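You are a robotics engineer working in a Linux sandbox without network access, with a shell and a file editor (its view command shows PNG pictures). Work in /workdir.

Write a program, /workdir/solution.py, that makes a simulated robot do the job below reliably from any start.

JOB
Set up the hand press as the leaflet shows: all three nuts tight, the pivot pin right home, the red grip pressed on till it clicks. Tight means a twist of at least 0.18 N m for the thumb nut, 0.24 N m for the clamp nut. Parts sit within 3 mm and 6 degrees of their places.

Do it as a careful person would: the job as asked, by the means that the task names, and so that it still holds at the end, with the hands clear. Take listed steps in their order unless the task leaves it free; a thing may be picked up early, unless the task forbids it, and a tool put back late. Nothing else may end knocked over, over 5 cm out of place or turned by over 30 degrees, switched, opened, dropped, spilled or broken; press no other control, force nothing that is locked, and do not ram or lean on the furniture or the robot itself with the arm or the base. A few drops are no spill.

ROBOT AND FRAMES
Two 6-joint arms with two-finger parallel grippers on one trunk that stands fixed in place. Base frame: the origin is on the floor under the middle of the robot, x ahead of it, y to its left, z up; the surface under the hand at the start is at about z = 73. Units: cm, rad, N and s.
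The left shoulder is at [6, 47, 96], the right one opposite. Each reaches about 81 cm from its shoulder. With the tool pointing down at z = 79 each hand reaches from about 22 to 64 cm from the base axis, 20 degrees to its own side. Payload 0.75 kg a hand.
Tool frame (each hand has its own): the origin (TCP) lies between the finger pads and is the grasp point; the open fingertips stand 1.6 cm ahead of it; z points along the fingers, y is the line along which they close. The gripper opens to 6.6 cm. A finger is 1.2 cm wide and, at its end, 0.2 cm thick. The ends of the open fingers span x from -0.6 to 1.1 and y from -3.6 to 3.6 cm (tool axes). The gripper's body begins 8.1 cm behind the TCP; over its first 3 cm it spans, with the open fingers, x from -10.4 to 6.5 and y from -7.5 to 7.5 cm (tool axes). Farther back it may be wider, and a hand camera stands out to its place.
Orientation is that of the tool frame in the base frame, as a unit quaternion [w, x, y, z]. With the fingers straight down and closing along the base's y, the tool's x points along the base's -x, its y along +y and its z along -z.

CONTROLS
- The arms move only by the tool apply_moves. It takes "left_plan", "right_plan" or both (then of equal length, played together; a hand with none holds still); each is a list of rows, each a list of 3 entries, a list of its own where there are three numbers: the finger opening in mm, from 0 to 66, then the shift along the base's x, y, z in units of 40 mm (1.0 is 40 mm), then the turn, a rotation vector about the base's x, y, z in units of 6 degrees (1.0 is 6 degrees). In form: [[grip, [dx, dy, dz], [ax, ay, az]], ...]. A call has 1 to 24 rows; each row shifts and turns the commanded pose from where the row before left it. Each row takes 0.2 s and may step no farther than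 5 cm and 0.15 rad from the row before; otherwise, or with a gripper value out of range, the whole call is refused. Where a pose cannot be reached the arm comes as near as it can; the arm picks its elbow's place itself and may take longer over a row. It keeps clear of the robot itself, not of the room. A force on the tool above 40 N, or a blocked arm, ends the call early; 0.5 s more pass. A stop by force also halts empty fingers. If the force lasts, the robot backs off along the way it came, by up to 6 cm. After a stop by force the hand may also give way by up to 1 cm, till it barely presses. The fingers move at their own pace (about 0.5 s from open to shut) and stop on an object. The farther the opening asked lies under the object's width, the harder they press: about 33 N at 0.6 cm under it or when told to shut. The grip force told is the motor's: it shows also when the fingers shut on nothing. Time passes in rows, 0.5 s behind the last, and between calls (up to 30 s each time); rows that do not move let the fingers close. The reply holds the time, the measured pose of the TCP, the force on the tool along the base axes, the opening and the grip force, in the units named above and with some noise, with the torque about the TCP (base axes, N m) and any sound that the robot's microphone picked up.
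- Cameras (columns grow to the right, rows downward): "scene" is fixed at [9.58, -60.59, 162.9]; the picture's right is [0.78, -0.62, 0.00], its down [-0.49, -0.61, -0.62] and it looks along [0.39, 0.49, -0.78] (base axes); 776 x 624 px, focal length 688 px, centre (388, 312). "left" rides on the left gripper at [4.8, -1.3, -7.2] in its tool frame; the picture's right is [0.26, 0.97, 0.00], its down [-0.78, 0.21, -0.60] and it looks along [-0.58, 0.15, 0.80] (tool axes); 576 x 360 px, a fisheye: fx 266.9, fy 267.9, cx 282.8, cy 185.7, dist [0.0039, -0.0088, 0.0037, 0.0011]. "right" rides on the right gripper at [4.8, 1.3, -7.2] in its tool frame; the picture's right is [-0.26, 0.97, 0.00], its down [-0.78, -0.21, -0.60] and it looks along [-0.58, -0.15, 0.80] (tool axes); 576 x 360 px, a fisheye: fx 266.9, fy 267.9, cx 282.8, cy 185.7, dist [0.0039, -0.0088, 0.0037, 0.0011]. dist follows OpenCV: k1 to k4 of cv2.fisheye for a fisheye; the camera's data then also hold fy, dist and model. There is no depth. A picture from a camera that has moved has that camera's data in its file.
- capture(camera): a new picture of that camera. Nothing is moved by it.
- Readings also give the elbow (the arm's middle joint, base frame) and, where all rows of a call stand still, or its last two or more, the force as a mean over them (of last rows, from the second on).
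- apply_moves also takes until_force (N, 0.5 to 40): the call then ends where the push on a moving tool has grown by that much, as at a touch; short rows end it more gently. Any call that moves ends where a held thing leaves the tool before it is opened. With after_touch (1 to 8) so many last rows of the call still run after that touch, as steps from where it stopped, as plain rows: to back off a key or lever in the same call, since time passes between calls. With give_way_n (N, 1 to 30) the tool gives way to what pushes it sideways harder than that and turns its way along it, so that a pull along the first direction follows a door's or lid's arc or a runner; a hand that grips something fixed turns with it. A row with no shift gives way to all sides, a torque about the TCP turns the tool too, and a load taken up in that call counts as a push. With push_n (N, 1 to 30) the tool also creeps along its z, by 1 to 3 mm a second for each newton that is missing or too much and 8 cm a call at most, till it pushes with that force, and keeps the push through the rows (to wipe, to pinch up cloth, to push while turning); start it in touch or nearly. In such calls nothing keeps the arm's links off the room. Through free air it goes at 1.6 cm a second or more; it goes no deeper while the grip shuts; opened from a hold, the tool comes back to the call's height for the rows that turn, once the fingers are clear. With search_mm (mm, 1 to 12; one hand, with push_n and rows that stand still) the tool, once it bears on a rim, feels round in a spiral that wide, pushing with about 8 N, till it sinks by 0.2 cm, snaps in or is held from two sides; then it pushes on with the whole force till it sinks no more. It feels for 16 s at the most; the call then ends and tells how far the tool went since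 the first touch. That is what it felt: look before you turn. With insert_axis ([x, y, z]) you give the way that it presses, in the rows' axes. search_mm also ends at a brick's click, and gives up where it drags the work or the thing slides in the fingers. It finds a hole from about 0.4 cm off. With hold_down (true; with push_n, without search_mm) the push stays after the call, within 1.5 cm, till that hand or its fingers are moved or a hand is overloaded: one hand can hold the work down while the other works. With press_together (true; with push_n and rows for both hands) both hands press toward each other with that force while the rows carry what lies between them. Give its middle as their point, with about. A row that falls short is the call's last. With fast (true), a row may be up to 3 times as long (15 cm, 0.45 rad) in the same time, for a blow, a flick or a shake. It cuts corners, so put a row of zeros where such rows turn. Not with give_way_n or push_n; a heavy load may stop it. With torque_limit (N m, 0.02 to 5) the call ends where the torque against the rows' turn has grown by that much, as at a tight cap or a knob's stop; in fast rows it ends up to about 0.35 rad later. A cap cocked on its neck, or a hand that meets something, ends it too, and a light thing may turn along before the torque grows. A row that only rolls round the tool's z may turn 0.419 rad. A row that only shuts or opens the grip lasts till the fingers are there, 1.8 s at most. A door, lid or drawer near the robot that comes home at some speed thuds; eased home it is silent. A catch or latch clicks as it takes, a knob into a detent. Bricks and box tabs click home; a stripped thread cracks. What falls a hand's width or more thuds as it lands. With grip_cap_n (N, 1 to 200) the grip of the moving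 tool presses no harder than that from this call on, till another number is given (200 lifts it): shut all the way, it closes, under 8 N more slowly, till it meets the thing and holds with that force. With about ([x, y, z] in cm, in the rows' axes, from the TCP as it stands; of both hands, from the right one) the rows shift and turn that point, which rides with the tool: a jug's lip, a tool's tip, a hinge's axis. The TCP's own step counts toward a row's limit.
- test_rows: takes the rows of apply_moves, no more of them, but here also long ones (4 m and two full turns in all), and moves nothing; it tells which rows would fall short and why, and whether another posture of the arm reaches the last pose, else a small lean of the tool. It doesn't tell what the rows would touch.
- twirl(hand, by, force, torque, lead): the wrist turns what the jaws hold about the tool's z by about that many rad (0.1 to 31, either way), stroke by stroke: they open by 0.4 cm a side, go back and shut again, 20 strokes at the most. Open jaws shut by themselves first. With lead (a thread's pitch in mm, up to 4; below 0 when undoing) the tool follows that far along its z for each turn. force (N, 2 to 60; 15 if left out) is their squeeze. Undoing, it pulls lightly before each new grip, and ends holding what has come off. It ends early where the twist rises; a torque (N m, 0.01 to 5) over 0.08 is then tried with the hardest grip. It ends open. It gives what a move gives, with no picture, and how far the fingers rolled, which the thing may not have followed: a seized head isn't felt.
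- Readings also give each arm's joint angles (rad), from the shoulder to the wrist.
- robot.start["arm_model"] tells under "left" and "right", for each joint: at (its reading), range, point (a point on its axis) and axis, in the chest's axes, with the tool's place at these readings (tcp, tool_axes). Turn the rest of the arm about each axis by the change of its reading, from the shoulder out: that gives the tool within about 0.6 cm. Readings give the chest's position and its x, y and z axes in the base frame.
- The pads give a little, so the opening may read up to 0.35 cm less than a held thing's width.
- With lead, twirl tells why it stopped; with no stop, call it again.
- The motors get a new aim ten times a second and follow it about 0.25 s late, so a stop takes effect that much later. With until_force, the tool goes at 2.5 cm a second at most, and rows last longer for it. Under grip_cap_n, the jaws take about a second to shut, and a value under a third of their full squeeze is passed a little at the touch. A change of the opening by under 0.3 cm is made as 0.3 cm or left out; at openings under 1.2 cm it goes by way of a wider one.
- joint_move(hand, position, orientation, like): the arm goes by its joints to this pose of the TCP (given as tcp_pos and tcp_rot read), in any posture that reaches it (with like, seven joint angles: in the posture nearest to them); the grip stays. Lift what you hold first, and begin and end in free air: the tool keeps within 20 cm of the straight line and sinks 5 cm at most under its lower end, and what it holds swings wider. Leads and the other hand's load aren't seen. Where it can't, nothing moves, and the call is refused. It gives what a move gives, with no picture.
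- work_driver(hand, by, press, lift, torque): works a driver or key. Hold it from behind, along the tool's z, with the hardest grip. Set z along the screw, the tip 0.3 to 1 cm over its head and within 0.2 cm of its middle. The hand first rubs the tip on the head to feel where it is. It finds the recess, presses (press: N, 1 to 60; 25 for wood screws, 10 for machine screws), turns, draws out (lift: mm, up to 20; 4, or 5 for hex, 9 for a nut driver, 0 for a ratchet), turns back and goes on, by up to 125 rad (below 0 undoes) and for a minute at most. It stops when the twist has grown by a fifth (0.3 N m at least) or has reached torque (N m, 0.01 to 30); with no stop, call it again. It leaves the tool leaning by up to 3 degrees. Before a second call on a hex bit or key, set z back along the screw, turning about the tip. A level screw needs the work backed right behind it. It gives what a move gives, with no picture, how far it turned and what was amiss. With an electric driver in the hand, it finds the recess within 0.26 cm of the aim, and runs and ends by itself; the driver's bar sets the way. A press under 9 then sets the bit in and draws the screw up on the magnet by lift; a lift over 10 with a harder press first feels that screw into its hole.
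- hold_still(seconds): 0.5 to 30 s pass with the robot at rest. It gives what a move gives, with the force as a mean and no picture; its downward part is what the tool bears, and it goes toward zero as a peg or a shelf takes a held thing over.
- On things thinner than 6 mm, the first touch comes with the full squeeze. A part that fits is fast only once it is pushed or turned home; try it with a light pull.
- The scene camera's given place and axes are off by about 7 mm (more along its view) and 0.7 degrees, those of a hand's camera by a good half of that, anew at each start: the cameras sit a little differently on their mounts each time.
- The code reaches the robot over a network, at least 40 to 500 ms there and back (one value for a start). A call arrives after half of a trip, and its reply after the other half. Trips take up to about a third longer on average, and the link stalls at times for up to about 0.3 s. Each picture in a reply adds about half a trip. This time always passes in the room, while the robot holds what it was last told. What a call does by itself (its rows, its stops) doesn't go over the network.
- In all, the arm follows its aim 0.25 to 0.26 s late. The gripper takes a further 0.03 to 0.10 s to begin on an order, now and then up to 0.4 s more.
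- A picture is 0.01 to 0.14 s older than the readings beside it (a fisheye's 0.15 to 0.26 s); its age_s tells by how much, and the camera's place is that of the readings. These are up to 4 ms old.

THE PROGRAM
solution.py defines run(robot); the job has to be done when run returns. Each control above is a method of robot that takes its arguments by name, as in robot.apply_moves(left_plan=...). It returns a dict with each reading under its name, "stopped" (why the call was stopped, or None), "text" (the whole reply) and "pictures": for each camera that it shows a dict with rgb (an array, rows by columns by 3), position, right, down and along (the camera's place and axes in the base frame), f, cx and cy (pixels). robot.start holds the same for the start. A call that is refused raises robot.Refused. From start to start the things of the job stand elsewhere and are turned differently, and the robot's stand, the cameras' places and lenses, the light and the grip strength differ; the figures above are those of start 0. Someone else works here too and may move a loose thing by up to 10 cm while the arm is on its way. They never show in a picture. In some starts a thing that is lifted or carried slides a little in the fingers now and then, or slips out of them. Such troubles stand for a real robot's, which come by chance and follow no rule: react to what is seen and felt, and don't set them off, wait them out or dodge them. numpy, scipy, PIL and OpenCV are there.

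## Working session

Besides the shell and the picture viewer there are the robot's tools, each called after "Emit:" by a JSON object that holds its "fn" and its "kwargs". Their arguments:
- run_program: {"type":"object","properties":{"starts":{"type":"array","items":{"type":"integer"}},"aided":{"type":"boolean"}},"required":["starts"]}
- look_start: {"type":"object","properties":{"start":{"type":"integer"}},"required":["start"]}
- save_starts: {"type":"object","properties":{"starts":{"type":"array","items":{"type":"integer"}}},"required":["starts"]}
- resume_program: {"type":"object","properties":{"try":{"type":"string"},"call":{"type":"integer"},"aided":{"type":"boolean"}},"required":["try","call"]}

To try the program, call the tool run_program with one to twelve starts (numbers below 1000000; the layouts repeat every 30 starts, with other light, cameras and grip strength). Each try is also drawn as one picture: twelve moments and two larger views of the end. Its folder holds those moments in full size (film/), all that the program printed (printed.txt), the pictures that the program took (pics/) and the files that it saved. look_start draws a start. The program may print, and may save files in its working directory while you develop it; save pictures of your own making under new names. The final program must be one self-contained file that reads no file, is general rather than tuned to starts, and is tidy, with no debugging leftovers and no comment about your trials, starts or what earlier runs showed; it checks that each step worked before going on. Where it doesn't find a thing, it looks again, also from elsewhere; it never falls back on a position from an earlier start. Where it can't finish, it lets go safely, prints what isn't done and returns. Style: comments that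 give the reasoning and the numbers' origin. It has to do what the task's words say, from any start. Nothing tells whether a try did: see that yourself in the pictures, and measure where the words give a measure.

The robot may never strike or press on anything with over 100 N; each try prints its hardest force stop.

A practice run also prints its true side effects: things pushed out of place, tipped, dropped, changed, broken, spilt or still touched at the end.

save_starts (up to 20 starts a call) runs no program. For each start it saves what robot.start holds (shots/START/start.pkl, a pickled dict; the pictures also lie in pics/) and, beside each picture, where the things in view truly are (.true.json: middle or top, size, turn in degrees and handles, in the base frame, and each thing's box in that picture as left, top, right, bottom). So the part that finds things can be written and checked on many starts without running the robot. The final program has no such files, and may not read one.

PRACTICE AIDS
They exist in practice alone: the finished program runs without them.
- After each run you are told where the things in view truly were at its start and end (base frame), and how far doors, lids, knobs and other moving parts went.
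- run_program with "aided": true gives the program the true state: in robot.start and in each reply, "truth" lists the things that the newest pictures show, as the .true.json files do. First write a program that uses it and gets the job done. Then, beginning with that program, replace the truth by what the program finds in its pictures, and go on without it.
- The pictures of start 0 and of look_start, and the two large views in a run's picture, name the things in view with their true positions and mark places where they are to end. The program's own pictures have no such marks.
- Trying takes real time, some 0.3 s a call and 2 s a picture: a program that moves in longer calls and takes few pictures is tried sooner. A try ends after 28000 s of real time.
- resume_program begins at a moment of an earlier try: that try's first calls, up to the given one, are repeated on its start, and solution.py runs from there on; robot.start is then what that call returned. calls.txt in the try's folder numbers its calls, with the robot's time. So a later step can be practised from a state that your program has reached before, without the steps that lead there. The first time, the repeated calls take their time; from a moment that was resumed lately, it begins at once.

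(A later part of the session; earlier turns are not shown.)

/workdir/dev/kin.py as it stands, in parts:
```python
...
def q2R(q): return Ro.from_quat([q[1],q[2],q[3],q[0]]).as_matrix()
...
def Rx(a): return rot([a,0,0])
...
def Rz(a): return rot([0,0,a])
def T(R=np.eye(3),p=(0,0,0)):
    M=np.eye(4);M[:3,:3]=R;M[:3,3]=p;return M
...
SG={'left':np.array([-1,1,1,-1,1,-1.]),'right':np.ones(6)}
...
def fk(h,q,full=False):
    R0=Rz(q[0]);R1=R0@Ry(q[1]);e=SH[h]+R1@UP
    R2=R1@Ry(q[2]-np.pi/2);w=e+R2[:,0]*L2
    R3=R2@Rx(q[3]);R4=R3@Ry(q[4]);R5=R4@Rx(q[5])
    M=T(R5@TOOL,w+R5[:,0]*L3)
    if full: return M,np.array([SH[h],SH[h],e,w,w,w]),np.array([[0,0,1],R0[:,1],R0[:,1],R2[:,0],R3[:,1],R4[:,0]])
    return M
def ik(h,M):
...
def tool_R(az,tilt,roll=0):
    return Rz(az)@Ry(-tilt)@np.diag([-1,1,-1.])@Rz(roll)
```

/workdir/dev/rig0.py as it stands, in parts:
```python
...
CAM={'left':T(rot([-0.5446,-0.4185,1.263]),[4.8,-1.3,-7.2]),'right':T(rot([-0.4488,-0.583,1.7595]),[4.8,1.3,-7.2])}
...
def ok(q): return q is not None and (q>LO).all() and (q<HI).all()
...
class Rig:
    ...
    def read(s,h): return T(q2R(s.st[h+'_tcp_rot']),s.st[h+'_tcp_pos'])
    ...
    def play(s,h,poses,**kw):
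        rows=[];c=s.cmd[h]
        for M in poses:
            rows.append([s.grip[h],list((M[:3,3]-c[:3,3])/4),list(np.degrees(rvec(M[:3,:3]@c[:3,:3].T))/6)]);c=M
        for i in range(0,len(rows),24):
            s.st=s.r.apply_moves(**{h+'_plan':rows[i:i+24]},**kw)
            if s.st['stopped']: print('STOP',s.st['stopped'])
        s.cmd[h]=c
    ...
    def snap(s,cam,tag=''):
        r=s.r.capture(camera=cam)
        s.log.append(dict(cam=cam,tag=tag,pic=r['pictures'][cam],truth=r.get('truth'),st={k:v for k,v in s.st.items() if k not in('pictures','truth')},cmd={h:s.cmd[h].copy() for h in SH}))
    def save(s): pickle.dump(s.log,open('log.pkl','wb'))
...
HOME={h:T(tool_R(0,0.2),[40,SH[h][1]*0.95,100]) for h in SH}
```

```bash
cd /workdir && cat dev/vis0.py dev/pm.py
```

```text
import numpy as np,cv2,pickle,json,itertools
exec(open('/workdir/src/a_math.py').read())
exec(open('/workdir/src/c_solid.py').read())
np.set_printoptions(precision=2,suppress=True,linewidth=200)
def box(x0,x1,y0,y1,z0,z1,r=0.0,corner=None):
    corner=r if corner is None else corner
    F=pose([(x0+x1)/2,(y0+y1)/2,0]);a=(x1-x0)/2-corner;b=(y1-y0)/2-corner
    if r==0: return Solid([(corner,z0),(corner,z1)],a,b,F)
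    k=0.293*r
    return Solid([(corner-r,z0),(corner-k,z0+k),(corner,z0+r),(corner,z1-r),(corner-k,z1-k),(corner-r,z1)],a,b,F,(1,4),True)
def lathe(prof,at=(0,0,0),R=np.eye(3),creases=None): return Solid(prof,frame=pose(at,R),creases=creases)
def rim(r,at,n=Z,a=0): return Solid([(r,0)],a,a,pose(at,turn_onto(Z,n) if n[2]>-0.9 else rot(X*np.pi)))
class Shape:
    def __init__(s,*solids):
        s.solids=[x for x in solids if not x.flat]
        P=[]
        for x in solids:
            p=x.pieces
            if not x.flat:
                for o in s.solids:
                    if o is not x: p=p[o.distance(p[:,:3])>0.06]
            P.append(p)
        s.pieces=np.vstack(P);s.hulls=np.array([x.hull for x in s.solids])
class View:
    def __init__(s,p):
        s.read=pose(p['position'],np.array([p['right'],p['down'],p['along']]).T)
        u,_,v=np.linalg.svd(s.read[:3,:3]);s.read[:3,:3]=u@v
        s.pose=s.read.copy();s.rgb=p['rgb']
        s.f=np.array([p['f'],p.get('fy',p['f'])]);s.c=np.array([p['cx'],p['cy']]);s.dist=p.get('dist')
        im=s.rgb.astype(np.float32)/255
        s.im=cv2.GaussianBlur(im@np.array([[.33,.33,.33],[.8,-.8,0],[.35,.35,-.7]],np.float32).T,(0,0),0.6)
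        s.level=cv2.GaussianBlur(s.im[...,0],(0,0),3)+0.15
        s.mask=np.ones(im.shape[:2],bool)
    def lens(s,p):
        if s.dist is None: return p[...,:2]/np.maximum(p[...,2:],1e-3)*s.f+s.c
        r=np.maximum(norm(p[...,:2],axis=-1,keepdims=True),1e-9);t=np.arctan2(r,p[...,2:]);u=np.minimum(t*t,2.2);k=s.dist
        return p[...,:2]/r*t*(1+u*(k[0]+u*(k[1]+u*(k[2]+u*k[3]))))*s.f+s.c
    def px(s,P): return s.lens((P-s.pose[:3,3])@s.pose[:3,:3])
    def inside(s,u):
        h,w=s.mask.shape;i=np.round(u).astype(int)
        return (u[:,0]>3)&(u[:,1]>3)&(u[:,0]<w-4)&(u[:,1]<h-4)&s.mask[i[:,1].clip(0,h-1),i[:,0].clip(0,w-1)]
    def maps(s,blur):
        gx=cv2.Sobel(s.im,-1,1,0)/8;gy=cv2.Sobel(s.im,-1,0,1)/8
        a=(gx*gx).sum(2);b=(gx*gy).sum(2);c=(gy*gy).sum(2);m=np.sqrt(a+c)/s.level
        out=[]
        for k in range(8):
            t=k*np.pi/8;d=(a*np.cos(t)**2+2*b*np.cos(t)*np.sin(t)+c*np.sin(t)**2)/(a+c+1e-9)
            e=(m*m/(m*m+0.035**2)*d**5).astype(np.float32)
            out.append(cv2.GaussianBlur(e,(0,0),blur))
        return np.array(out)
def hidden(eye,P,hulls):
    e=hulls[...,:3]@eye+hulls[...,3]
    hid=np.zeros(len(P),bool)
    for H,e0 in zip(hulls,e):
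        d=(P-eye)@H[:,:3].T
        with np.errstate(divide='ignore',invalid='ignore'): t=-e0/d
        lo=np.where(d<0,t,0).max(1).clip(0);hi=np.where(d>0,t,1).min(1).clip(None,1)
        hid|=lo<hi
    return hid
def edges(v,shape,M,others=()):
    eye=place(inv(M),v.pose[:3,3]);p=np.c_[shape.pieces,np.arange(len(shape.pieces))];d=unit(eye-p[:,:3])
    f1=(d*p[:,6:9]).sum(1);f2=(d*p[:,9:12]).sum(1)
    w=np.where(f1*f2<0,1.0,p[:,12]*((f1>0)|(f2>0)))
    k=w>0;p=p[k];w=w[k]
    P=place(M,p[:,:3]);u=v.px(P);k=v.inside(u)&((P-v.pose[:3,3])@v.pose[:3,2]>0.5);p,w,P,u=p[k],w[k],P[k],u[k]
    H=[shape.hulls@inv(M)+[0,0,0,0.07]]+[o.hulls@inv(Mo)+[0,0,0,0.03] for o,Mo in others]
    k=~hidden(v.pose[:3,3],P,np.concatenate(H));p,w,P,u=p[k],w[k],P[k],u[k]
    t=v.px(place(M,p[:,:3]+p[:,3:6]/2))-v.px(place(M,p[:,:3]-p[:,3:6]/2));l=norm(t,axis=1)
    n=unit(t)[:,::-1]*[1,-1]
    return dict(i=p[:,13].astype(int),p=p[:,:3],P=P,u=u,n=n,w=w*np.minimum(l,6)/4,l=l)
def probe(v,E,reach):
    s=np.arange(-reach-1,reach+1.01,0.5);n=E['n'];t=n[:,::-1]*[1,-1]*np.minimum(E['l'],6)[:,None]/3
    g=(E['u'][:,None]+s[None,:,None]*n[:,None]).astype(np.float32)
    pr=sum(cv2.remap(v.im,(g+k*t[:,None]).astype(np.float32),None,cv2.INTER_CUBIC,borderMode=cv2.BORDER_REPLICATE) for k in(-1,0,1))/3
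    i=np.round(E['u']).astype(int)
    m=norm(pr[:,2:]-pr[:,:-2],axis=2)/v.level[i[:,1],i[:,0]][:,None];s=s[2:-2]
    a,b,c=m[:,:-2],m[:,1:-1],m[:,2:]
    q=b*b/(b*b+0.035**2)*((b>=a)&(b>c))
    j=(q*np.sqrt(b)*np.exp(-(s/reach)**2*1.5)).argmax(1);r=np.arange(len(j));a,b,c=a[r,j],b[r,j],c[r,j]
    return s[j]+0.25*(c-a)/np.maximum(2*b-a-c,1e-6)*(q[r,j]>0),q[r,j]
def grad(v,E):
    return np.stack([((v.px(E['P']+1e-3*a)-E['u'])*E['n']).sum(1)*1e3 for a in np.eye(3)],1)
def draw(v,objs,z=3):
    im=cv2.resize(v.rgb[...,::-1],None,fx=z,fy=z,interpolation=cv2.INTER_CUBIC).copy()
    for i,(s,M) in enumerate(objs):
        E=edges(v,s,M,objs[:i]+objs[i+1:])
        for u in E['u']: cv2.circle(im,tuple(np.round(((u+0.5)*z-0.5)*8).astype(int)),8,(255,0,255),-1,cv2.LINE_AA,3)
    return im
from vis0 import *
import os
RY=rot(-X*np.pi/2)
def base(p): return Shape(box(-8.5,8.5,-7,7,0,p['h'],p['r'],p['c']),box(p['cx']-p['cw'],p['cx']+p['cw'],-p['cw'],p['cw'],p['h'],p['ch'],0,0.05),
   lathe([(p['cr'],p['ch']),(p['cr'],17.1),(p['cr']-.1,17.2)],(p['cx'],0,0)),*[lathe([(p['sr'],p['h']),(p['sr'],p['sh']-.08),(p['sr']-.08,p['sh'])],(p['sx'],k*p['sy'],0)) for k in(-1,1)],rim(p['dr'],(p['dx'],0,p['h'])))
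def board(p): return Shape(box(p['x0'],p['x1'],-40,40,-0.9,0),box(p['ax']-p['aw'],p['ax']+p['aw'],p['ay']-p['aw'],p['ay']+p['aw'],0,p['ah']),rim(p['ar'],(p['ax'],p['ay'],p['ah'])),
   box(p['bx']-p['bw'],p['bx']+p['bw'],p['by']-p['bw'],p['by']+p['bw'],0,p['bh']),rim(p['br'],(p['bx'],p['by'],p['bh'])))
def head(p):
    w=p['w'];r=p['r']
    return Shape(box(-p['cx'],p['bx'],-w,w,0,p['h'],r),box(p['n'],0,-w,w,0,p['ah'],r),box(p['f0'],p['f1'],-w,w,0.5,p['sz'],r),box(p['f0'],p['f1'],p['s'],w,1,p['fh'],r),box(p['f0'],p['f1'],-w,-p['s'],1,p['fh'],r),box(p['sb'],p['f1'],-w,w,1,p['fh'],r),
     rim(0,(0,0,p['h']),a=p['hole']),lathe([(p['ro'],p['ah']),(p['ro'],p['rh'])],(p['rx'],0,0)),rim(p['ri'],(p['rx'],0,p['rh'])),rim(p['pr'],(p['px'],w,p['pz']),Y),rim(p['pr'],(p['px'],-w,p['pz']),-Y))
def spacer(p): return Shape(box(-p['w'],p['w'],-p['w'],p['w'],0,p['h'],0,p['c']),rim(0,(0,0,p['h']),a=p['hole']))
def fence(p): return Shape(box(-p['l'],p['l'],-p['w'],p['w'],0,p['h']),rim(p['r'],(p['s'],0,p['h'])),rim(p['r'],(-p['s'],0,p['h'])))
def die(p): return Shape(lathe([(p['s']-.1,0),(p['s'],.1),(p['s'],p['z'])]),lathe([(p['r'],p['z']),(p['r'],p['h']-p['c']),(p['r']-p['c'],p['h'])],creases=(0,2)))
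def nut(p): return Shape(lathe([(p['r']-.08,0),(p['r'],0.08),(p['r'],p['h']-.08),(p['r']-.08,p['h'])],creases=(2,)),rim(p['hole'],(0,0,p['h'])))
def clamp(p): return Shape(lathe([(p['r']-.1,0),(p['r'],0.1),(p['r'],p['h']-.1),(p['r']-.1,p['h'])],creases=(2,)))
def washer(p): return Shape(lathe([(p['r'],0),(p['r'],p['h'])]),rim(p['hole'],(0,0,p['h'])))
def ram(p): return Shape(lathe([(p['t'],0),(p['s'],p['th']),(p['s'],p['z'])],creases=(0,)),lathe([(p['r'],p['z']),(p['r'],p['h'])]))
def grip(p): return Shape(lathe([(p['r0'],0),(p['r1'],0.4),(p['r2'],1.0),(p['r3'],2.2),(p['r4'],3.6),(p['r5'],5),(p['r6'],5.9),(p['r7'],p['h'])],creases=(0,7)))
def lever(p): return Shape(box(p['x0'],p['x1'],-p['w'],p['w'],0,p['h']),lathe([(p['r'],p['h']),(p['r'],p['t']-.1),(p['r']-.1,p['t'])],(p['rx'],0,0)),rim(p['pr'],(p['px'],p['w'],p['pz']),Y),rim(p['pr'],(p['px'],-p['w'],p['pz']),-Y))
def pin(p): return Shape(lathe([(p['t'],p['z0']),(p['s'],p['th']),(p['s'],p['z'])],creases=(0,)),lathe([(p['r'],p['z']),(p['r'],2.75)]))
def spring(p): return Shape(lathe([(p['r'],0),(p['r'],p['h'])]),rim(p['hole'],(0,0,p['h'])))
PAR=dict(base=dict(h=1.81,r=0.2,c=1.1,cx=5.5,cw=1.0,ch=15.7,cr=0.4,sr=0.3,sh=4.0,sx=-1.5,sy=5.0,dr=0.62,dx=-5.0),
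 board=dict(x0=-21.75,x1=11.75,ax=5,ay=-32.5,aw=2,ah=4,ar=0.75,bx=-16,by=-16,bw=1.81,bh=1.3,br=0.62),
 head=dict(w=1.8,r=0.2,cx=1.8,bx=1.8,h=8.6,n=-12.5,ah=2.4,f0=-7.3,f1=-4.0,sz=5.6,s=0.78,fh=8.2,sb=-4.5,hole=1.05,ro=1.45,rh=2.8,rx=-10.5,ri=1.13,pr=0.42,px=-6,pz=6.9),
 spacer=dict(w=1.6,h=5.5,c=0.3,hole=1.05),fence=dict(l=6.6,w=1.1,h=1.2,r=0.36,s=5.0),die=dict(s=0.58,z=1.2,r=1.3,h=2.5,c=0.12),nut=dict(r=1.2,h=1.3,hole=0.3),clamp=dict(r=1.7,h=2.0),washer=dict(r=1.5,h=0.4,hole=0.45),
 ram=dict(t=0.3,s=0.7,th=0.9,z=8.2,r=1.2,h=9.2),grip=dict(r0=1.08,r1=1.05,r2=1.0,r3=1.12,r4=1.2,r5=1.15,r6=1.1,r7=0.85,h=6.4),lever=dict(x0=-4.5,x1=4.5,w=0.71,h=2.0,r=0.48,t=7.5,rx=-3.7,pr=0.42,px=3.4,pz=1.0),
 pin=dict(t=0.15,z0=-2.75,s=0.4,th=-2.1,z=1.4,r=0.8),spring=dict(r=1.05,h=2.2,hole=0.8))
FN={k:globals()[k] for k in PAR}
KEY={'lower die':'die','guide fence':'fence','square spacer':'spacer','press head':'head','thick washer':'washer','return spring':'spring','press ram':'ram','press lever':'lever','pivot pin':'pin','thumb nut':'nut','clamp nut':'clamp','lever grip':'grip','press base':'base'}
def truth(s):
    D={}
    for c in ['scene','left','right']:
        for t in json.load(open(f'/workdir/shots/{s}/pics/000_{c}.true.json'))['things']: D[(t['name'],tuple(t['centre']))]=t
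    return list(D.values())
def poses(things):
    O=[]
    for t in things:
        k=KEY.get(t['name'])
        if not k or (t['tilt']>2 and k!='pin'): continue
        M=pose([*t['centre'][:2],t['foot_top_z'][0]],rot(Z*t['yaw']*DEG))
        if k in('base','head','lever'): M=M@pose(R=rot(Z*np.pi/2))
        if k=='head': M=M@pose([5.35,0,0])
        if k=='pin': M=pose(t['centre'],rot(X*np.pi/2))
        O.append([k,M])
        if k=='base': O.append(['board',M])
    return O
def coarse(v,objs):
    E=[edges(v,s,M,objs[:i]+objs[i+1:]) for i,(s,M) in enumerate(objs)]
    P=np.vstack([e['P'] for e in E]);n=np.vstack([e['n'] for e in E]);w=np.concatenate([e['w'] for e in E])
    k=np.round(np.arctan2(n[:,1],n[:,0])/np.pi*8).astype(int)%8
    rng=np.random.default_rng(0);S=np.array([3*DEG]*3+[0.5]*3);pop=rng.normal(size=(1500,6))*S
    def sc(x,m):
        C=nudged(v.pose,x);u=v.lens((P-C[:3,3])@C[:3,:3]);i=v.inside(u);u=np.round(u[i]).astype(int)
        return (m[k[i],u[:,1],u[:,0]]*w[i]).sum()
    for b,f in[(5,.3),(4,.2),(3,.15),(2,.1),(1.5,.06),(1,.04),(1,.02)]:
        m=v.maps(b);m=m-np.array([cv2.GaussianBlur(x,(0,0),12) for x in m]);s=np.array([sc(x,m) for x in pop]);best=pop[np.argsort(-s)[:10]]
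        pop=np.vstack([best,np.repeat(best,50,0)+rng.normal(size=(500,6))*S*f])
    v.pose=nudged(v.pose,best[0]);return s.max()/w.sum()
```

View /workdir/start0/pics/000_scene.png

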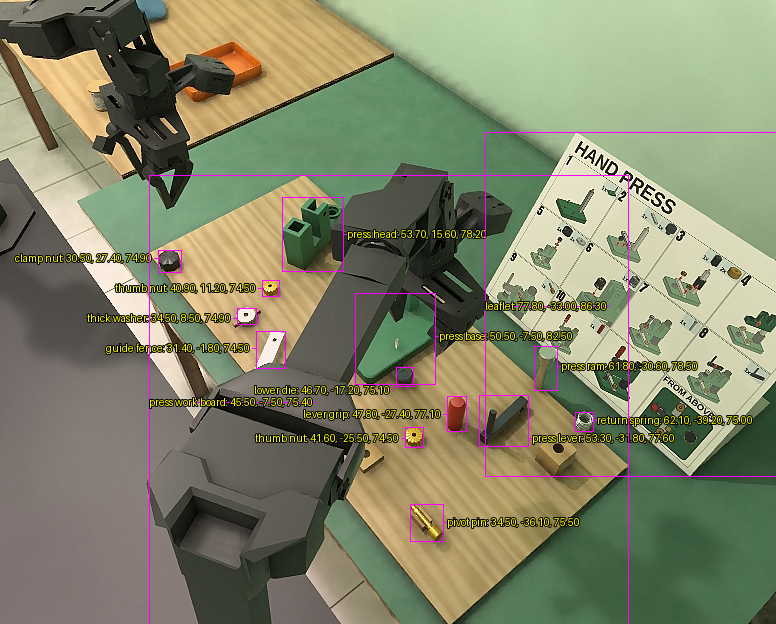

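View /workdir/start0/pics/000_left.png

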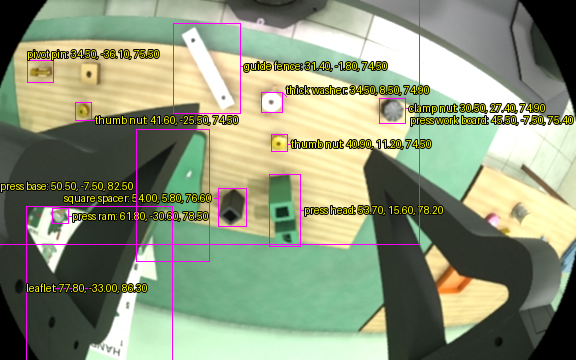

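View /workdir/start0/pics/000_right.png

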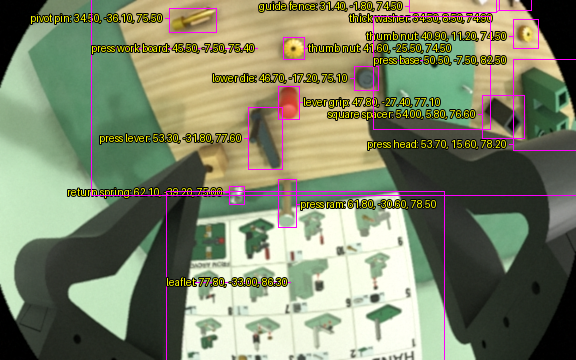

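```bash
cd /workdir && cat solution.py; ls runs/006_start1 runs/007_start1; cat dev/err.py; python3 -c "
import pickle,numpy as np
for s in (0,7,19):
    d=pickle.load(open(f'shots/{s}/start.pkl','rb'));print(d['chest position'],d['left_tcp_pos'],d['right_tcp_pos'])
print(d.keys());print(d['arm_model']['right']);print(d['text'][:600]);print({k:v for k,v in d['pictures']['left'].items() if k!='rgb'})
"
```

```text
import sys;sys.path.insert(0,'/workdir/dev')
from rig0 import *
def run(robot):
    g=Rig(robot);t0=time.time()
    A={'left':T(tool_R(-0.75,0.5),[46,9,85]),'right':T(tool_R(0.75,0.1),[40,-12,88])}
    for h in SH: g.jgo(h,T(p=[0,0,8])@A[h])
    def both(offs):
        pl={}
        for h in SH:
            rows=[]
            for o in offs:
                M=T(p=o[:3])@A[h]@T(Rz(np.radians(o[3])));c=g.cmd[h]
                rows.append([g.grip[h],list((M[:3,3]-c[:3,3])/4),list(np.degrees(rvec(M[:3,:3]@c[:3,:3].T))/6)]);g.cmd[h]=M
            pl[h+'_plan']=rows
        g.st=robot.apply_moves(**pl)
        return np.array([np.r_[(g.read(h)[:3,3]-g.cmd[h][:3,3])@Rz(a)*10,np.degrees(rvec(g.read(h)[:3,:3]@g.cmd[h][:3,:3].T))@Rz(a)] for h,a in zip(SH,[-.75,.75])])
    both([[0,0,z,0] for z in (6,4,2,0)])
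    rng=np.random.default_rng(0)
    for name,n,roll,still in [('1',1,0,0),('5',5,0,0),('20',20,0,0),('5roll',5,1.5,0),('5still',5,0,3),('20roll',20,1.5,0)]:
        E=[]
        for k in range(7):
            d=rng.uniform(-.15,.15,2);H=rng.uniform(2.2,3)
            both([[0,0,H,0]])
            E.append(both([[*d,H*i/n,roll*(i%2)] for i in range(n-1,-1,-1)]+[[*d,0,0]]*still))
        print(name,'mean',*np.mean(E,0),'sd',*np.std(E,0))
    for roll in [0,0.7,1.5,3]:
        both([[0,0,4,0]]);both([[0.03*i,0.02*i,-0.05*i,0] for i in (-40,-30,-20,-10,-5,0)])
        E=[both([[0.03*i,0.02*i,-0.05*i,roll],[0.03*i,0.02*i,-0.05*i,0]]) for i in range(1,15)]
        print('creep',roll,'mean',*np.mean(E,0),'sd',*np.std(E,0))
runs/006_start1:
R.pkl
calls.txt
film
film.png
pics
printed.txt
solution.py

runs/007_start1:
calls.txt
film
film.png
pics
printed.txt
solution.py
from vis0 import *
import kin
from rig0 import CAM
L=pickle.load(open('../runs/004_start0/log.pkl','rb'));PAR,O,V=pickle.load(open('../tmp/V2.pkl','rb'))
for h in['left','right']:
    D=[]
    for i in V:
        if L[i]['cam']!=h: continue
        C,info,read=V[i];q=kin.q6(h,L[i]['st'][h+'_joint angles']);M,pts,ax=kin.fk(h,q,True)
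        J=np.vstack([ax.T,np.cross(ax,(read[:3,3]+C[:3,3])/2-pts).T])
        Jm=np.kron(np.eye(2),M[:3,:3])
        com=M[:3,3]-M[:3,2]*12
        tq=[sum(m*np.cross(c-pts[j],-Z)@ax[j] for m,c,l in[(1,com,5),(1,(pts[2]+pts[3])/2,2),(.8,(pts[1]+pts[2])/2,1)] if j<=l)/10 for j in range(6)]
        D.append((i,step_to(read,C),info,J,Jm,np.array(tq),q,q-kin.ik(h,L[i]['cmd'][h]),M))
    for name,F in [('off',lambda d:np.hstack([d[3],d[4]])),('off+grav',lambda d:np.hstack([d[3],d[4],(d[3]*d[5])[:,1:5]])),('base',lambda d:np.hstack([d[3],d[4],np.vstack([np.eye(3),np.cross(np.eye(3),d[8][:3,3]-kin.SH[h]).T])[:,:2],np.eye(6)[:,3:]]))]:
        W=[inv(inv(d[2]+1e-3*np.eye(6))+np.diag([.003**2]*3+[.06**2]*3)) for d in D]
        n=F(D[0]).shape[1];pr=np.diag(np.array([.05]*6+[.007]*3+[.4]*3+[1]*(n-12))**-2)
        x=np.linalg.solve(sum(F(d).T@w@F(d) for d,w in zip(D,W))+pr,sum(F(d).T@w@d[1] for d,w in zip(D,W)))
        R=np.array([d[1]-F(d)@x for d in D])
        print(h,name,x[:6]/DEG,x[6:9]/DEG,x[9:12],x[12:]/DEG,'rms',R.std(0)[:3]/DEG,R.std(0)[3:])
        if name=='off+grav':
            for d,r in zip(D,R): print('  ',d[0],r[:3]/DEG,r[3:],'joint',np.linalg.solve(d[3].T@d[3]+1e-2*np.eye(6),d[3].T@r)/DEG,'sd',np.sqrt(np.diag(inv(d[2])))[3:].max().round(3))
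[-0.01, 0.01, 96.01] [28.06, 7.43, 106.76] [41.39, -26.2, 101.22]
[-0.01, 0.01, 95.99] [33.69, 10.84, 100.72] [26.46, -11.85, 108.63]
[-0.01, 0.01, 95.99] [27.23, 10.01, 107.32] [32.0, -15.08, 106.39]
dict_keys(['stopped', 'text', 'time_s', 'left_tcp_pos', 'left_tcp_rot', 'left_wrist_force', 'left_ft_torque', 'left_gripper_width', 'left_grasp_force', 'left_joint angles', 'left_elbow', 'right_tcp_pos', 'right_tcp_rot', 'right_wrist_force', 'right_ft_torque', 'right_gripper_width', 'right_grasp_force', 'right_joint angles', 'right_elbow', 'chest position', 'chest axes', 'pictures', 'arm_model'])
{'at': [0.88733, 0.18745, 0.0, 1.3158, 0.00035, 1.65021, 0.88453], 'range': [[-3.05433, 3.05433], [-1.81514, 1.22173], [0.0, 0.0], [0.03491, 3.10669], [-3.05433, 3.05433], [-1.8326, 2.19911], [-3.05433, 3.05433]], 'point': [[6.0, -47.0, -4.81], [6.0, -47.0, 0.0], [6.0, -47.0, 0.0], [13.23, -38.13, 28.36], [25.83, -22.66, 29.71], [32.13, -14.92, 30.39], [32.05, -15.02, 19.91]], 'axis': [[0.0, 0.0, 1.0], [-0.7753, 0.6315, 0.0], [0.0, 0.0, 0.0], [-0.7753, 0.6315, 0.0], [0.6301, 0.7736, 0.0674], [-0.7754, 0.6315, 0.0003], [-0.0078, -0.0091, -0.9999]], 'slides': [False, False, False, False, False, False, False], 'tcp': [31.98, -15.1, 10.41], 'tool_axes': [[-1.0, -0.002, 0.007], [-0.0021, 1.0, -0.009], [-0.007, -0.0091, -0.9999]]}
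time_s: 0.0
left_tcp_pos: [27.23, 10.01, 107.32]
left_tcp_rot: [-0.003, 0.0, 1.0, 0.005]
left_wrist_force: [-0.4, -0.8, 0.5]
left_ft_torque: [0.01, 0.01, -0.02]
left_gripper_width: 6.6
left_grasp_force: 0.1
left_joint angles: [1.049, 0.248, 0.0, 1.201, 0.002, 1.707, 1.049]
left_elbow: [12.49, 35.59, 123.59]
right_tcp_pos: [32.0, -15.08, 106.39]
right_tcp_rot: [-0.003, -0.001, 1.0, -0.004]
right_wrist_force: [0.0, 0.5, 0.5]
right_ft_torque: [0.02, -0.01, -0.01]
right_gripper_width: 6.6
right_grasp_force: 0.1
right_joint angles: [0.887, 0.187, 0.0, 1.316, 0.0, 1.651, 0.885]
right_elbow: [13.21, 
{'position': array([ 22.49,   8.67, 114.55]), 'right': array([-0.257 ,  0.9663,  0.0119]), 'down': array([0.7803, 0.2002, 0.5925]), 'along': array([ 0.5701,  0.1615, -0.8056]), 'f': 266.9, 'cx': 282.8, 'cy': 185.7, 'fy': 267.9, 'dist': array([ 0.0039, -0.0088,  0.0037,  0.0011]), 'model': 'fisheye', 'age_s': 0.21}
```

View /workdir/tmp/a.jpg

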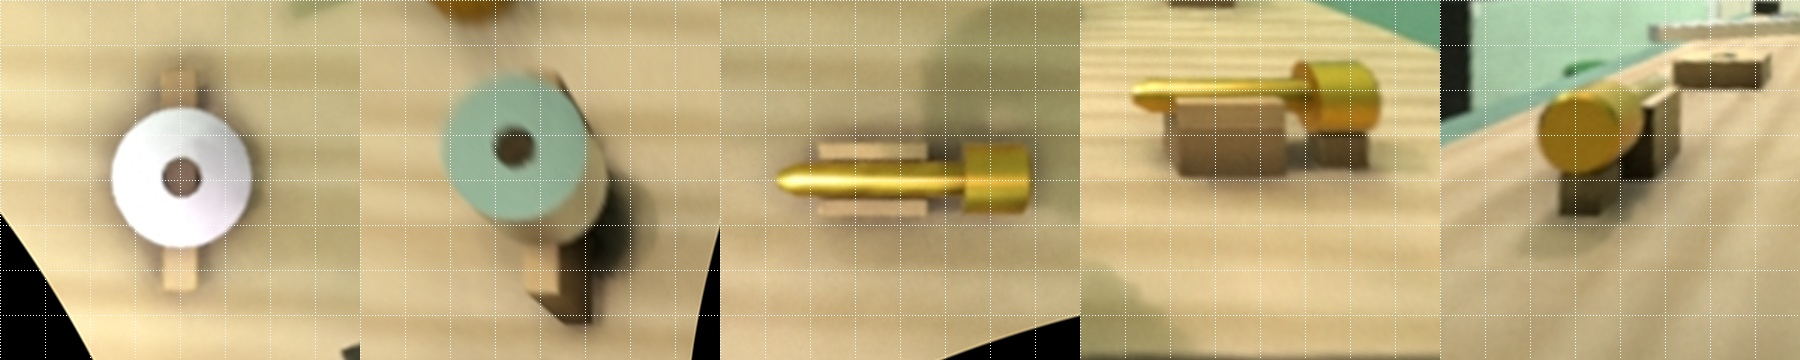

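```bash
cd /workdir && cat > src/a_math.py <<'EOF'
import itertools

import cv2
import numpy as np
from scipy.spatial import ConvexHull
from scipy.spatial.transform import Rotation

# Lengths are in cm, angles in rad, forces in N. A pose is a 4 x 4 matrix.
# The helpers take single values or stacks of them.

DEG = np.pi / 180
X, Y, Z = np.eye(3)
norm = np.linalg.norm
inv = np.linalg.inv


def unit(v):
    return v / np.maximum(norm(v, axis=-1, keepdims=True), 1e-12)


def dot(a, b):
    return (a * b).sum(-1)


def angle(a, b):
    return np.arccos(np.clip(dot(unit(a), unit(b)), -1, 1))


def rot(v):
    return Rotation.from_rotvec(v).as_matrix()


def rotvec(R):
    return Rotation.from_matrix(R).as_rotvec()


def about(axis, angles):
    return rot(np.multiply.outer(angles, axis))


def turn_onto(a, b):
    """The smallest rotation that takes direction a to direction b."""
    return rot(unit(np.cross(a, b)) * angle(a, b)[..., None])


def pose(p=(0, 0, 0), R=np.eye(3)):
    M = np.zeros(np.broadcast_shapes(np.shape(p)[:-1], R.shape[:-2]) + (4, 4))
    M[..., :3, :3], M[..., :3, 3], M[..., 3, 3] = R, p, 1
    return M


def place(M, points):
    """Points of M's frame in the outer frame; for several poses, one set of points each."""
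    points = np.asarray(points, float)
    origin = M[..., :3, 3] if points.ndim == 1 else M[..., None, :3, 3]
    return points @ M[..., :3, :3].swapaxes(-1, -2) + origin


def shifted(M, d):
    return pose(d) @ M


def turned(M, R, pivot):
    return pose(pivot - R @ pivot, R) @ M


def nudged(M, step):
    """M turned about its own origin by step[:3] and shifted by step[3:]."""
    return pose(M[..., :3, 3] + step[..., 3:], rot(step[..., :3]) @ M[..., :3, :3])


def step_to(A, B):
    """The step with nudged(A, step) == B."""
    turn = rotvec(B[..., :3, :3] @ A[..., :3, :3].swapaxes(-1, -2))
    return np.concatenate([turn, B[..., :3, 3] - A[..., :3, 3]], axis=-1)


def grid(*axes):
    return np.stack(np.meshgrid(*axes, indexing="ij"), -1).reshape(-1, len(axes))
EOF
cat > src/b_arm.py <<'EOF'
# ---------------------------------------------------------------- kinematics

# Link lengths as robot.start["arm_model"] gives them. Poses here are relative to the shoulder.
UPPER_ARM, FOREARM, WRIST_TO_TCP = 30.585, 30.0, 19.97
CRANK = 0.196           # the elbow stands this far ahead of the shoulder's zero
TOOL_AXES = np.array([[0, 0, 1], [0, 1, 0], [-1, 0, 0]])


def links(q):
    """Elbow, wrist and tool pose at the joint angles q."""
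    q = np.asarray(q).T
    waist = about(Z, q[0])
    elbow = (waist @ about(Y, q[1] + CRANK))[..., 2] * UPPER_ARM
    forearm = waist @ about(Y, q[1] + q[2] - np.pi / 2)
    wrist = elbow + forearm[..., 0] * FOREARM
    hand = forearm @ about(X, q[3]) @ about(Y, q[4]) @ about(X, q[5])
    return elbow, wrist, pose(wrist + hand[..., 0] * WRIST_TO_TCP, hand @ TOOL_AXES)


def forward(q):
    return links(q)[2]


def inverse(M):
    """Joint angles for a tool pose, with the elbow up; out of reach the elbow is straight."""
    x, y, z = (M[..., :3, 3] - M[..., :3, 2] * WRIST_TO_TCP).T
    span = x * x + y * y + z * z - UPPER_ARM ** 2 - FOREARM ** 2
    bend = np.arccos(np.clip(span / (2 * UPPER_ARM * FOREARM), -1, 1))
    rise = np.arctan2(FOREARM * np.sin(bend), UPPER_ARM + FOREARM * np.cos(bend))
    waist, lean = np.arctan2(y, x), np.arctan2(np.hypot(x, y), z) - rise
    W = about(Y, np.pi / 2 - lean - bend) @ about(Z, -waist) @ M[..., :3, :3] @ TOOL_AXES.T
    return np.stack([waist, lean - CRANK, bend + CRANK, np.arctan2(W[..., 1, 0], -W[..., 2, 0]),
                     np.arccos(np.clip(W[..., 0, 0], -1, 1)), np.arctan2(W[..., 0, 1], W[..., 0, 2])], -1)


def jacobian(poses_of, x):
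    """The steps of a pose for unit changes of the numbers x, as columns."""
    return step_to(poses_of(x), poses_of(x + 1e-5 * np.eye(len(x)))).T / 1e-5
EOF
cat > solution.py <<'EOF'
import sys;sys.path.insert(0,'/workdir/dev')
from rig0 import *
def quat(R):
    q=Ro.from_matrix(R).as_quat();return [float(x) for x in (q[3],*q[:3])]
def run(robot):
    g=Rig(robot);K=[]
    def jm(h,M):
        q=ik(h,M)*SG[h];t=g.st['time_s']
        try: g.st=robot.joint_move(hand=h,position=M[:3,3].tolist(),orientation=quat(M[:3,:3]),like=np.insert(q,2,0).tolist())
        except robot.Refused as e: print('REF',e);return
        g.cmd[h]=M;K.append((h,'jm',M,g.st))
        print(h,'dt',round(g.st['time_s']-t,1),g.st['stopped'],np.degrees(q).round(),np.degrees(g.q(h)-ik(h,M)),repr(g.st['text'].split('time_s')[0][:200]))
    C=np.array([40,-8,104.])
    # left camera looks toward -y at the right gripper
    al=np.array([0.1,-1,-0.55]);al/=np.linalg.norm(al);r=np.cross(al,[0,0,-1.]);r/=np.linalg.norm(r)
    best=None
    for roll in np.arange(0,6.28,0.1):
        M=T(np.array([r,np.cross(al,r),al]).T@Rz(roll)@Rx(-0.22),C+[-4,0,2]-al*24)@inv(CAM['left']);q=ik('left',M)
        if ok(q) and (best is None or abs(q[5])+abs(q[3])<best[0]): best=(abs(q[5])+abs(q[3]),M)
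    jm('left',best[1])
    for grip in (66,15):
        g.grip['right']=grip;g.play('right',[g.cmd['right']])
        for roll in (0,45,90,140,-90):
            jm('right',T(tool_R(0.1,1.0,np.radians(roll-40)),C+[4,0,-3]));g.snap('left',f'{grip} {roll}')
            if grip==66: g.snap('scene')
    jm('left',HOME['left'])
    h='right';g.grip[h]=0;g.play(h,[g.cmd[h]])
    A=T(tool_R(0.1,0.3),[43,-42,80]);jm(h,A)
    for z in list(np.arange(-2,-9.1,-1))+[-8,-7,-6,-5,-4,-3,-2,0]:
        g.play(h,[T(p=[0,0,z])@A]*3);K.append((h,'z',g.cmd[h],g.st))
        print(z,g.read(h)[:3,3]-A[:3,3],g.st[h+'_wrist_force'],g.st[h+'_ft_torque'],np.degrees(ik(h,g.cmd[h])-g.q(h)))
    rng=np.random.default_rng(0)
    for i in range(30):
        g.play(h,[fk(h,ik(h,T(p=[12,0,12])@A)+rng.uniform(-.04,.04,6))]*3) if i else jm(h,T(p=[12,0,12])@A);K.append((h,'r',g.cmd[h],g.st))
    g.save();pickle.dump(K,open('K.pkl','wb'))
EOF
```

```text
(no output)
```

Emit:
{"fn": "run_program", "kwargs": {"starts": [0]}}

```text
start 0: the program ran to its end; ended at 104 s after 77 calls; force stops 2, the hardest at 41 N; side effects: none; picture: runs/008_start0/film.png
truly, at the start (base frame, cm): lower die middle [46.7, -17.2, 75.1], turned 100.0 degrees; guide fence middle [31.4, -1.8, 74.5], turned 38.0 degrees; square spacer middle [54.0, 5.8, 76.6], turned -37.0 degrees; press head middle [53.7, 15.6, 78.2], turned 112.0 degrees; thick washer middle [34.5, 8.5, 74.9], turned -90.0 degrees; return spring middle [62.1, -39.2, 75.0], turned 162.0 degrees; press ram middle [61.8, -30.6, 78.5], turned -141.0 degrees; press lever middle [53.3, -31.8, 77.6], turned -85.0 degrees; pivot pin middle [34.5, -36.1, 75.5], turned -44.0 degrees; thumb nut middle [40.9, 11.2, 74.5], turned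 126.0 degrees; thumb nut middle [41.6, -25.5, 74.5], turned 13.0 degrees; clamp nut middle [30.5, 27.4, 74.9], turned -167.0 degrees; lever grip middle [47.8, -27.4, 77.1], turned 4.0 degrees; press base middle [50.5, -7.5, 82.5], turned -90.0 degrees; press work board middle [45.5, -7.5, 75.4], turned -90.0 degrees; leaflet middle [77.8, -33.0, 86.3], turned -91.0 degrees
truly, at the end (base frame, cm): lower die middle [46.7, -17.2, 75.1], turned 100.0 degrees; guide fence middle [31.4, -1.8, 74.5], turned 38.0 degrees; square spacer middle [54.0, 5.8, 76.6], turned -36.0 degrees; press head middle [53.8, 15.6, 78.2], turned 112.0 degrees; thick washer middle [34.5, 8.5, 74.9], turned -90.0 degrees; return spring middle [62.1, -39.2, 75.0], turned 162.0 degrees; press ram middle [61.8, -30.6, 78.5], turned -141.0 degrees; press lever middle [53.3, -31.8, 77.6], turned -85.0 degrees; pivot pin middle [34.5, -36.1, 75.5], turned -36.0 degrees; thumb nut middle [40.9, 11.2, 74.5], turned 126.0 degrees; thumb nut middle [41.6, -25.5, 74.5], turned 14.0 degrees; clamp nut middle [30.5, 27.4, 74.9], turned -167.0 degrees; lever grip middle [47.8, -27.4, 77.1], turned 4.0 degrees; leaflet middle [77.8, -33.0, 86.3], turned -91.0 degrees; press base middle [50.5, -7.5, 82.5], turned -90.0 degrees; tape measure middle [47.3, 70.8, 74.0], turned 130.0 degrees
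3  0.54  0.3   0.28  0.06 -0.29] ''
right dt 1.9 None [ 60.  18.  93. -65.  49. 141.] [-0.03  0.54  0.3   0.28 -0.05 -0.37] ''
right dt 5.3 None [  60.   18.   93.  -65.   49. -169.] [-0.03  0.54  0.3   0.39 -0.05  0.24] ''
right dt 3.0 None [ 60.  18.  93. -65.  49. -39.] [-0.03  0.54  0.41  0.22 -0.05 -0.45] ''
left dt 2.6 None [  4.  -9. 113.  -1.  65.   5.] [-0.11  1.82 -0.12 -0.41  0.23  0.21] ''
right dt 2.2 None [  8.  16. 128.  -2.  19.   4.] [ 0.36  1.97 -0.16 -0.85  0.36  0.28] ''
-2.0 [-0.06  0.04 -2.11] [2.7, 1.5, 4.4] [-0.01, 0.25, -0.05] [-0.24 -0.08  0.1   0.57 -0.13 -0.21]
-3.0 [-0.13  0.02 -3.07] [1.1, -0.6, 5.4] [-0.02, 0.22, -0.05] [-0.13 -0.   -0.08  0.62 -0.19 -0.36]
-4.0 [-0.17  0.03 -4.09] [2.3, 0.0, 4.4] [0.03, 0.25, -0.03] [-0.13 -0.05 -0.11  0.73 -0.16 -0.46]
-5.0 [ 0.08  0.02 -4.37] [-8.1, -1.5, 21.9] [-0.05, 0.47, -0.06] [-0.13  1.12 -0.21  1.03 -0.44 -0.74]
STOP stopped in row 3 (right hand): the force on the tool passed its limit at 41 N (the readings are from after the stop); the commanded pose is now the measured one
-6.0 [ 0.57 -0.22 -4.36] [-5.8, -5.3, 24.1] [0.01, 0.48, 0.04] [ 0.27  2.79 -0.5   2.17 -0.44 -0.5 ]
-7.0 [ 0.78  0.09 -4.39] [-8.0, -2.6, 20.4] [-0.03, 0.42, -0.08] [-0.01  4.53 -0.62 -0.04 -1.3   0.51]
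STOP stopped in row 3 (right hand): the force on the tool passed its limit at 40 N (the readings are from after the stop); the commanded pose is now the measured one
-8.0 [ 1.17  0.18 -4.38] [1.0, 0.2, 2.5] [-0.06, 0.21, 0.06] [ 0.04  6.24 -0.93 -3.53 -1.43  4.13]
-9.0 [ 1.57  0.14 -4.39] [-8.6, -1.8, 16.9] [-0.07, 0.38, -0.07] [-0.01  7.79 -1.31 -0.5  -1.49  1.11]
-8 [ 1.37  0.17 -4.36] [2.6, 0.6, -1.8] [0.05, -0.29, 0.03] [-0.01  6.07 -0.82  0.77 -0.91 -0.34]
-7 [ 0.93  0.09 -4.11] [5.2, 1.4, -8.7] [0.01, -0.22, 0.08] [-0.01  4.93 -0.62  0.65 -1.3  -0.29]
-6 [ 0.94  0.12 -3.13] [5.0, -0.2, -9.1] [0.0, -0.23, 0.08] [-0.13  4.79 -0.38  1.08 -1.58 -0.67]
-5 [ 0.94  0.13 -2.08] [6.0, 0.7, -7.8] [0.0, -0.2, 0.05] [-0.13  4.79 -0.21  0.85 -1.53 -0.34]
-4 [ 0.88  0.12 -1.19] [4.6, 1.5, -7.4] [0.0, -0.23, 0.05] [-0.13  4.64 -0.11  0.84 -1.6  -0.46]
-3 [ 0.77  0.09 -0.26] [3.3, 0.4, -7.4] [0.01, -0.25, 0.03] [-0.13  4.53 -0.08  0.79 -1.57 -0.47]
-2 [0.61 0.06 0.65] [-0.5, -0.1, -8.0] [0.03, -0.24, 0.04] [-0.13  4.39 -0.13  0.74 -1.73 -0.32]
0 [0.74 0.09 2.63] [-1.5, -0.2, -8.3] [0.0, -0.21, -0.01] [-0.13  3.99  0.5   0.57 -2.08 -0.17]
right dt 1.6 None [ 6. 19. 93. -0. 51.  0.] [ 0.06  0.16  0.9  -0.07 -0.17 -0.02] ''
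```

```bash
cd /workdir/dev && head -9 ../runs/008_start0/printed.txt | cut -c1-200; cat > /tmp/k.py <<'EOF'
import sys;sys.path.insert(0,'/workdir/dev')
from rig0 import *
K=pickle.load(open('/workdir/runs/008_start0/K.pkl','rb'))
D=[]
for h,tag,C,st in K:
    M=T(q2R(st[h+'_tcp_rot']),st[h+'_tcp_pos']);q=ik(h,M);_,pts,ax=fk(h,q,True)
    tau=ax@np.array(st[h+'_ft_torque'])+np.cross(ax,M[:3,3]-pts)@np.array(st[h+'_wrist_force'])/100
    e=np.degrees(ik(h,C)-q)
    if tag!='z': print(tag,e,tau)
    if tag=='r': D.append((e,tau))
D=np.array(D)
for j in range(6): print(j,np.polyfit(np.radians(D[:,0,j]),D[:,1,j],1),np.corrcoef(D[:,0,j],D[:,1,j])[0,1])
EOF
python3 /tmp/k.py; python3 -c "
import pickle,cv2,numpy as np
L=pickle.load(open('/workdir/runs/008_start0/log.pkl','rb'))
I=[l['pic']['rgb'][...,::-1] for l in L if l['cam']=='left']
cv2.imwrite('/workdir/tmp/a.jpg',np.vstack([np.hstack(I[:3]),np.hstack(I[3:6])]))
"
```

```text
left dt 2.0 None [34. 17. 73. 61. 79. -1.] [-0.2   2.4  -0.31  0.75  0.57 -0.64] ''
right dt 2.2 None [ 60.  18.  93. -65.  49.  51.] [-0.09  0.14  0.13  0.39  0.18 -0.26] ''
right dt 2.3 None [ 60.  18.  93. -65.  49.  96.] [-0.09  0.25  0.18  0.39  0.06 -0.75] ''
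right dt 2.3 None [ 60.  18.  93. -65.  49. 141.] [-0.09  0.37  0.18  0.11 -0.05 -0.25] ''
right dt 5.7 None [  60.   18.   93.  -65.   49. -169.] [-0.03  0.37  0.3   0.28 -0.05 -0.05] ''
right dt 3.4 None [ 60.  18.  93. -65.  49. -39.] [-0.03  0.48  0.3   0.22 -0.05 -0.16] ''
right dt 2.1 None [ 60.  18.  93. -65.  49.  51.] [-0.03  0.48  0.3   0.22 -0.05 -0.26] ''
right dt 1.9 None [ 60.  18.  93. -65.  49.  96.] [-0.03  0.54  0.3   0.28  0.06 -0.29] ''
right dt 1.9 None [ 60.  18.  93. -65.  49. 141.] [-0.03  0.54  0.3   0.28 -0.05 -0.37] ''
jm [ 0.22 -2.46  0.32 -0.79 -0.51  0.73] [ 2.7   1.09 -2.82 -0.65 -3.13 -0.05]
jm [ 0.15 -0.21 -0.11 -0.37 -0.07  0.17] [ 0.41 -1.6  -1.49 -0.38 -0.11  0.03]
jm [ 0.1  -0.3  -0.13 -0.38 -0.19  0.71] [-0.76 -1.13 -0.17 -0.21  0.43 -0.04]
jm [ 0.09 -0.29 -0.29 -0.06  0.05  0.16] [-0.17 -1.25 -0.3  -0.17  0.3  -0.02]
jm [ 0.05 -0.44 -0.24 -0.29 -0.06  0.01] [-0.77 -1.02  0.41 -0.04  0.69 -0.04]
jm [ 0.05 -0.43 -0.33 -0.1   0.17  0.04] [-0.33 -1.35 -0.66 -0.23  0.39  0.01]
jm [ 0.01 -0.48 -0.34 -0.21  0.    0.19] [-0.26 -1.36 -0.67 -0.15  0.07  0.07]
jm [-0.02 -0.52 -0.36 -0.16 -0.14  0.08] [-1.17 -0.91  0.53  0.06  0.83  0.04]
jm [-0.03 -0.55 -0.35 -0.11 -0.09  0.21] [-0.63 -0.45  0.35 -0.03  0.47 -0.02]
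jm [ 0.04 -0.58 -0.34 -0.42  0.1  -0.2 ] [-0.01 -0.25  0.01 -0.01  0.22  0.01]
jm [ 0.02 -0.58 -0.43 -0.15  0.18  0.4 ] [-0.52 -0.83 -0.48 -0.31  0.31 -0.08]
jm [ 0.1  -1.88  0.12  0.42 -0.16 -0.26] [-0.32 -0.14 -3.52 -0.19 -2.06  0.01]
jm [-0.35 -1.94  0.15  0.91 -0.26 -0.31] [-0.04  0.41 -3.09 -0.14 -1.46 -0.09]
jm [-0.09 -0.2  -0.96  0.03  0.31 -0.05] [ 0.17  0.57  3.73  0.02  2.2  -0.  ]
r [-0.09 -0.2  -0.96  0.03  0.31 -0.05] [ 0.17  0.57  3.73  0.02  2.2  -0.  ]
r [ 0.17 -1.33 -1.05 -0.19  0.52  0.13] [-0.34  1.68  2.47 -0.03  0.94  0.01]
r [-0.03  0.17 -0.58  0.03  0.02 -0.12] [-0.28 -2.37 -1.72 -0.11 -0.18 -0.01]
r [-0.06 -2.26 -0.25  0.19  0.19 -0.35] [-0.3   0.88 -2.61 -0.06 -2.23  0.01]
r [-0.36 -0.5  -0.99 -0.07 -0.46  0.01] [0.26 1.49 3.29 0.21 1.89 0.04]
r [-0.03 -0.66 -0.28  0.38  0.03 -0.25] [-0.54 -1.34 -2.7  -0.21 -1.22 -0.04]
r [ 0.19 -0.66 -1.28 -0.3   0.01  0.13] [-0.24  1.24  2.69  0.02  1.49  0.06]
r [-0.2  -0.01 -0.42 -0.13  0.19  0.07] [ 0.36 -1.05 -0.17  0.12  0.08 -0.01]
r [ 0.04 -2.21 -0.5   0.08 -0.52 -0.01] [-0.01  2.75  2.19 -0.15  0.56 -0.09]
r [-0.33  0.09 -0.35 -0.06  0.12 -0.55] [ 0.39 -1.53 -1.4   0.24 -0.51  0.07]
r [-0.14 -2.1  -0.44  0.36 -0.78 -0.51] [-0.11  2.6   0.7  -0.02 -0.26  0.02]
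r [ 0.07 -1.75 -0.89 -0.03 -0.28  0.3 ] [-0.48  2.39  1.84 -0.11  0.52 -0.01]
r [-0.03 -0.35  0.05 -0.21  0.11  0.21] [-0.55 -1.43 -0.59 -0.12 -0.06  0.03]
r [-0.04 -0.51  0.39  0.02 -0.17 -0.3 ] [ 0.11 -1.62 -1.34 -0.02 -0.49 -0.05]
r [ 0.05 -2.43  0.14  0.32 -0.31 -0.26] [-0.22  0.4  -3.06 -0.12 -2.04 -0.  ]
r [-0.08 -1.19 -0.21  0.12 -0.35  0.  ] [ 0.23  0.31  0.59  0.03  0.45 -0.03]
r [ 0.09 -0.35 -0.77  0.11  0.35  0.14] [-0.26  0.71  3.19 -0.07  1.77 -0.  ]
r [ 0.05 -0.35  0.03 -0.22 -0.22  0.13] [ 0.34 -2.14 -1.74  0.2  -0.31  0.05]
r [ 0.34 -0.59 -1.   -0.16  0.02  0.36] [-0.04  0.7   2.91  0.02  1.88  0.02]
r [ 0.03 -1.51 -0.09 -0.23  0.54  0.09] [-0.05 -0.4  -2.38  0.06 -1.6   0.07]
r [ 0.49 -2.43 -0.04 -0.06  0.08  0.48] [-0.01 -0.22 -3.56 -0.13 -2.46 -0.04]
r [ 0.21 -2.31 -0.19  0.03 -0.07  0.62] [ 0.4   0.28 -2.91  0.02 -1.86 -0.07]
r [ 0.16 -2.5  -0.74 -0.09  0.13 -0.02] [-0.75  2.22  1.14 -0.19 -0.09 -0.  ]
r [-0.13 -0.9  -0.56 -0.    0.68  0.27] [ 0.08 -0.7  -1.53  0.03 -0.95  0.  ]
r [ 0.29 -1.77 -0.26 -0.04  0.37 -0.14] [-0.11 -0.26 -3.01 -0.1  -2.08 -0.03]
r [-0.19 -0.28 -0.85  0.26 -0.11 -0.09] [ 0.34  0.58  3.47  0.03  2.23 -0.02]
r [-0.15 -2.33 -0.61  0.08 -0.19 -0.18] [ 0.03  1.88 -0.7   0.13 -1.03  0.09]
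r [ 0.44 -2.34 -0.2  -0.23  0.34  0.07] [ 0.15  0.86 -2.99  0.1  -2.34  0.06]
r [-0.12 -0.19 -0.65  0.06  0.27  0.19] [ 0.27 -1.58 -0.86 -0.01  0.12 -0.07]
r [ 0.14 -2.34 -0.56  0.31  0.08 -0.44] [-0.18  2.7   1.92 -0.17  0.27 -0.05]
0 [-25.61  -0.03] -0.2946362168764629
1 [-58.81  -0.91] -0.6371128919924166
2 [-265.84   -2.29] -0.7822806069899997
3 [-14.91  -0.01] -0.4100582233683087
4 [-37.91  -0.16] -0.15470151789177397
5 [-1.28 -0.  ] -0.13587732701044652
```

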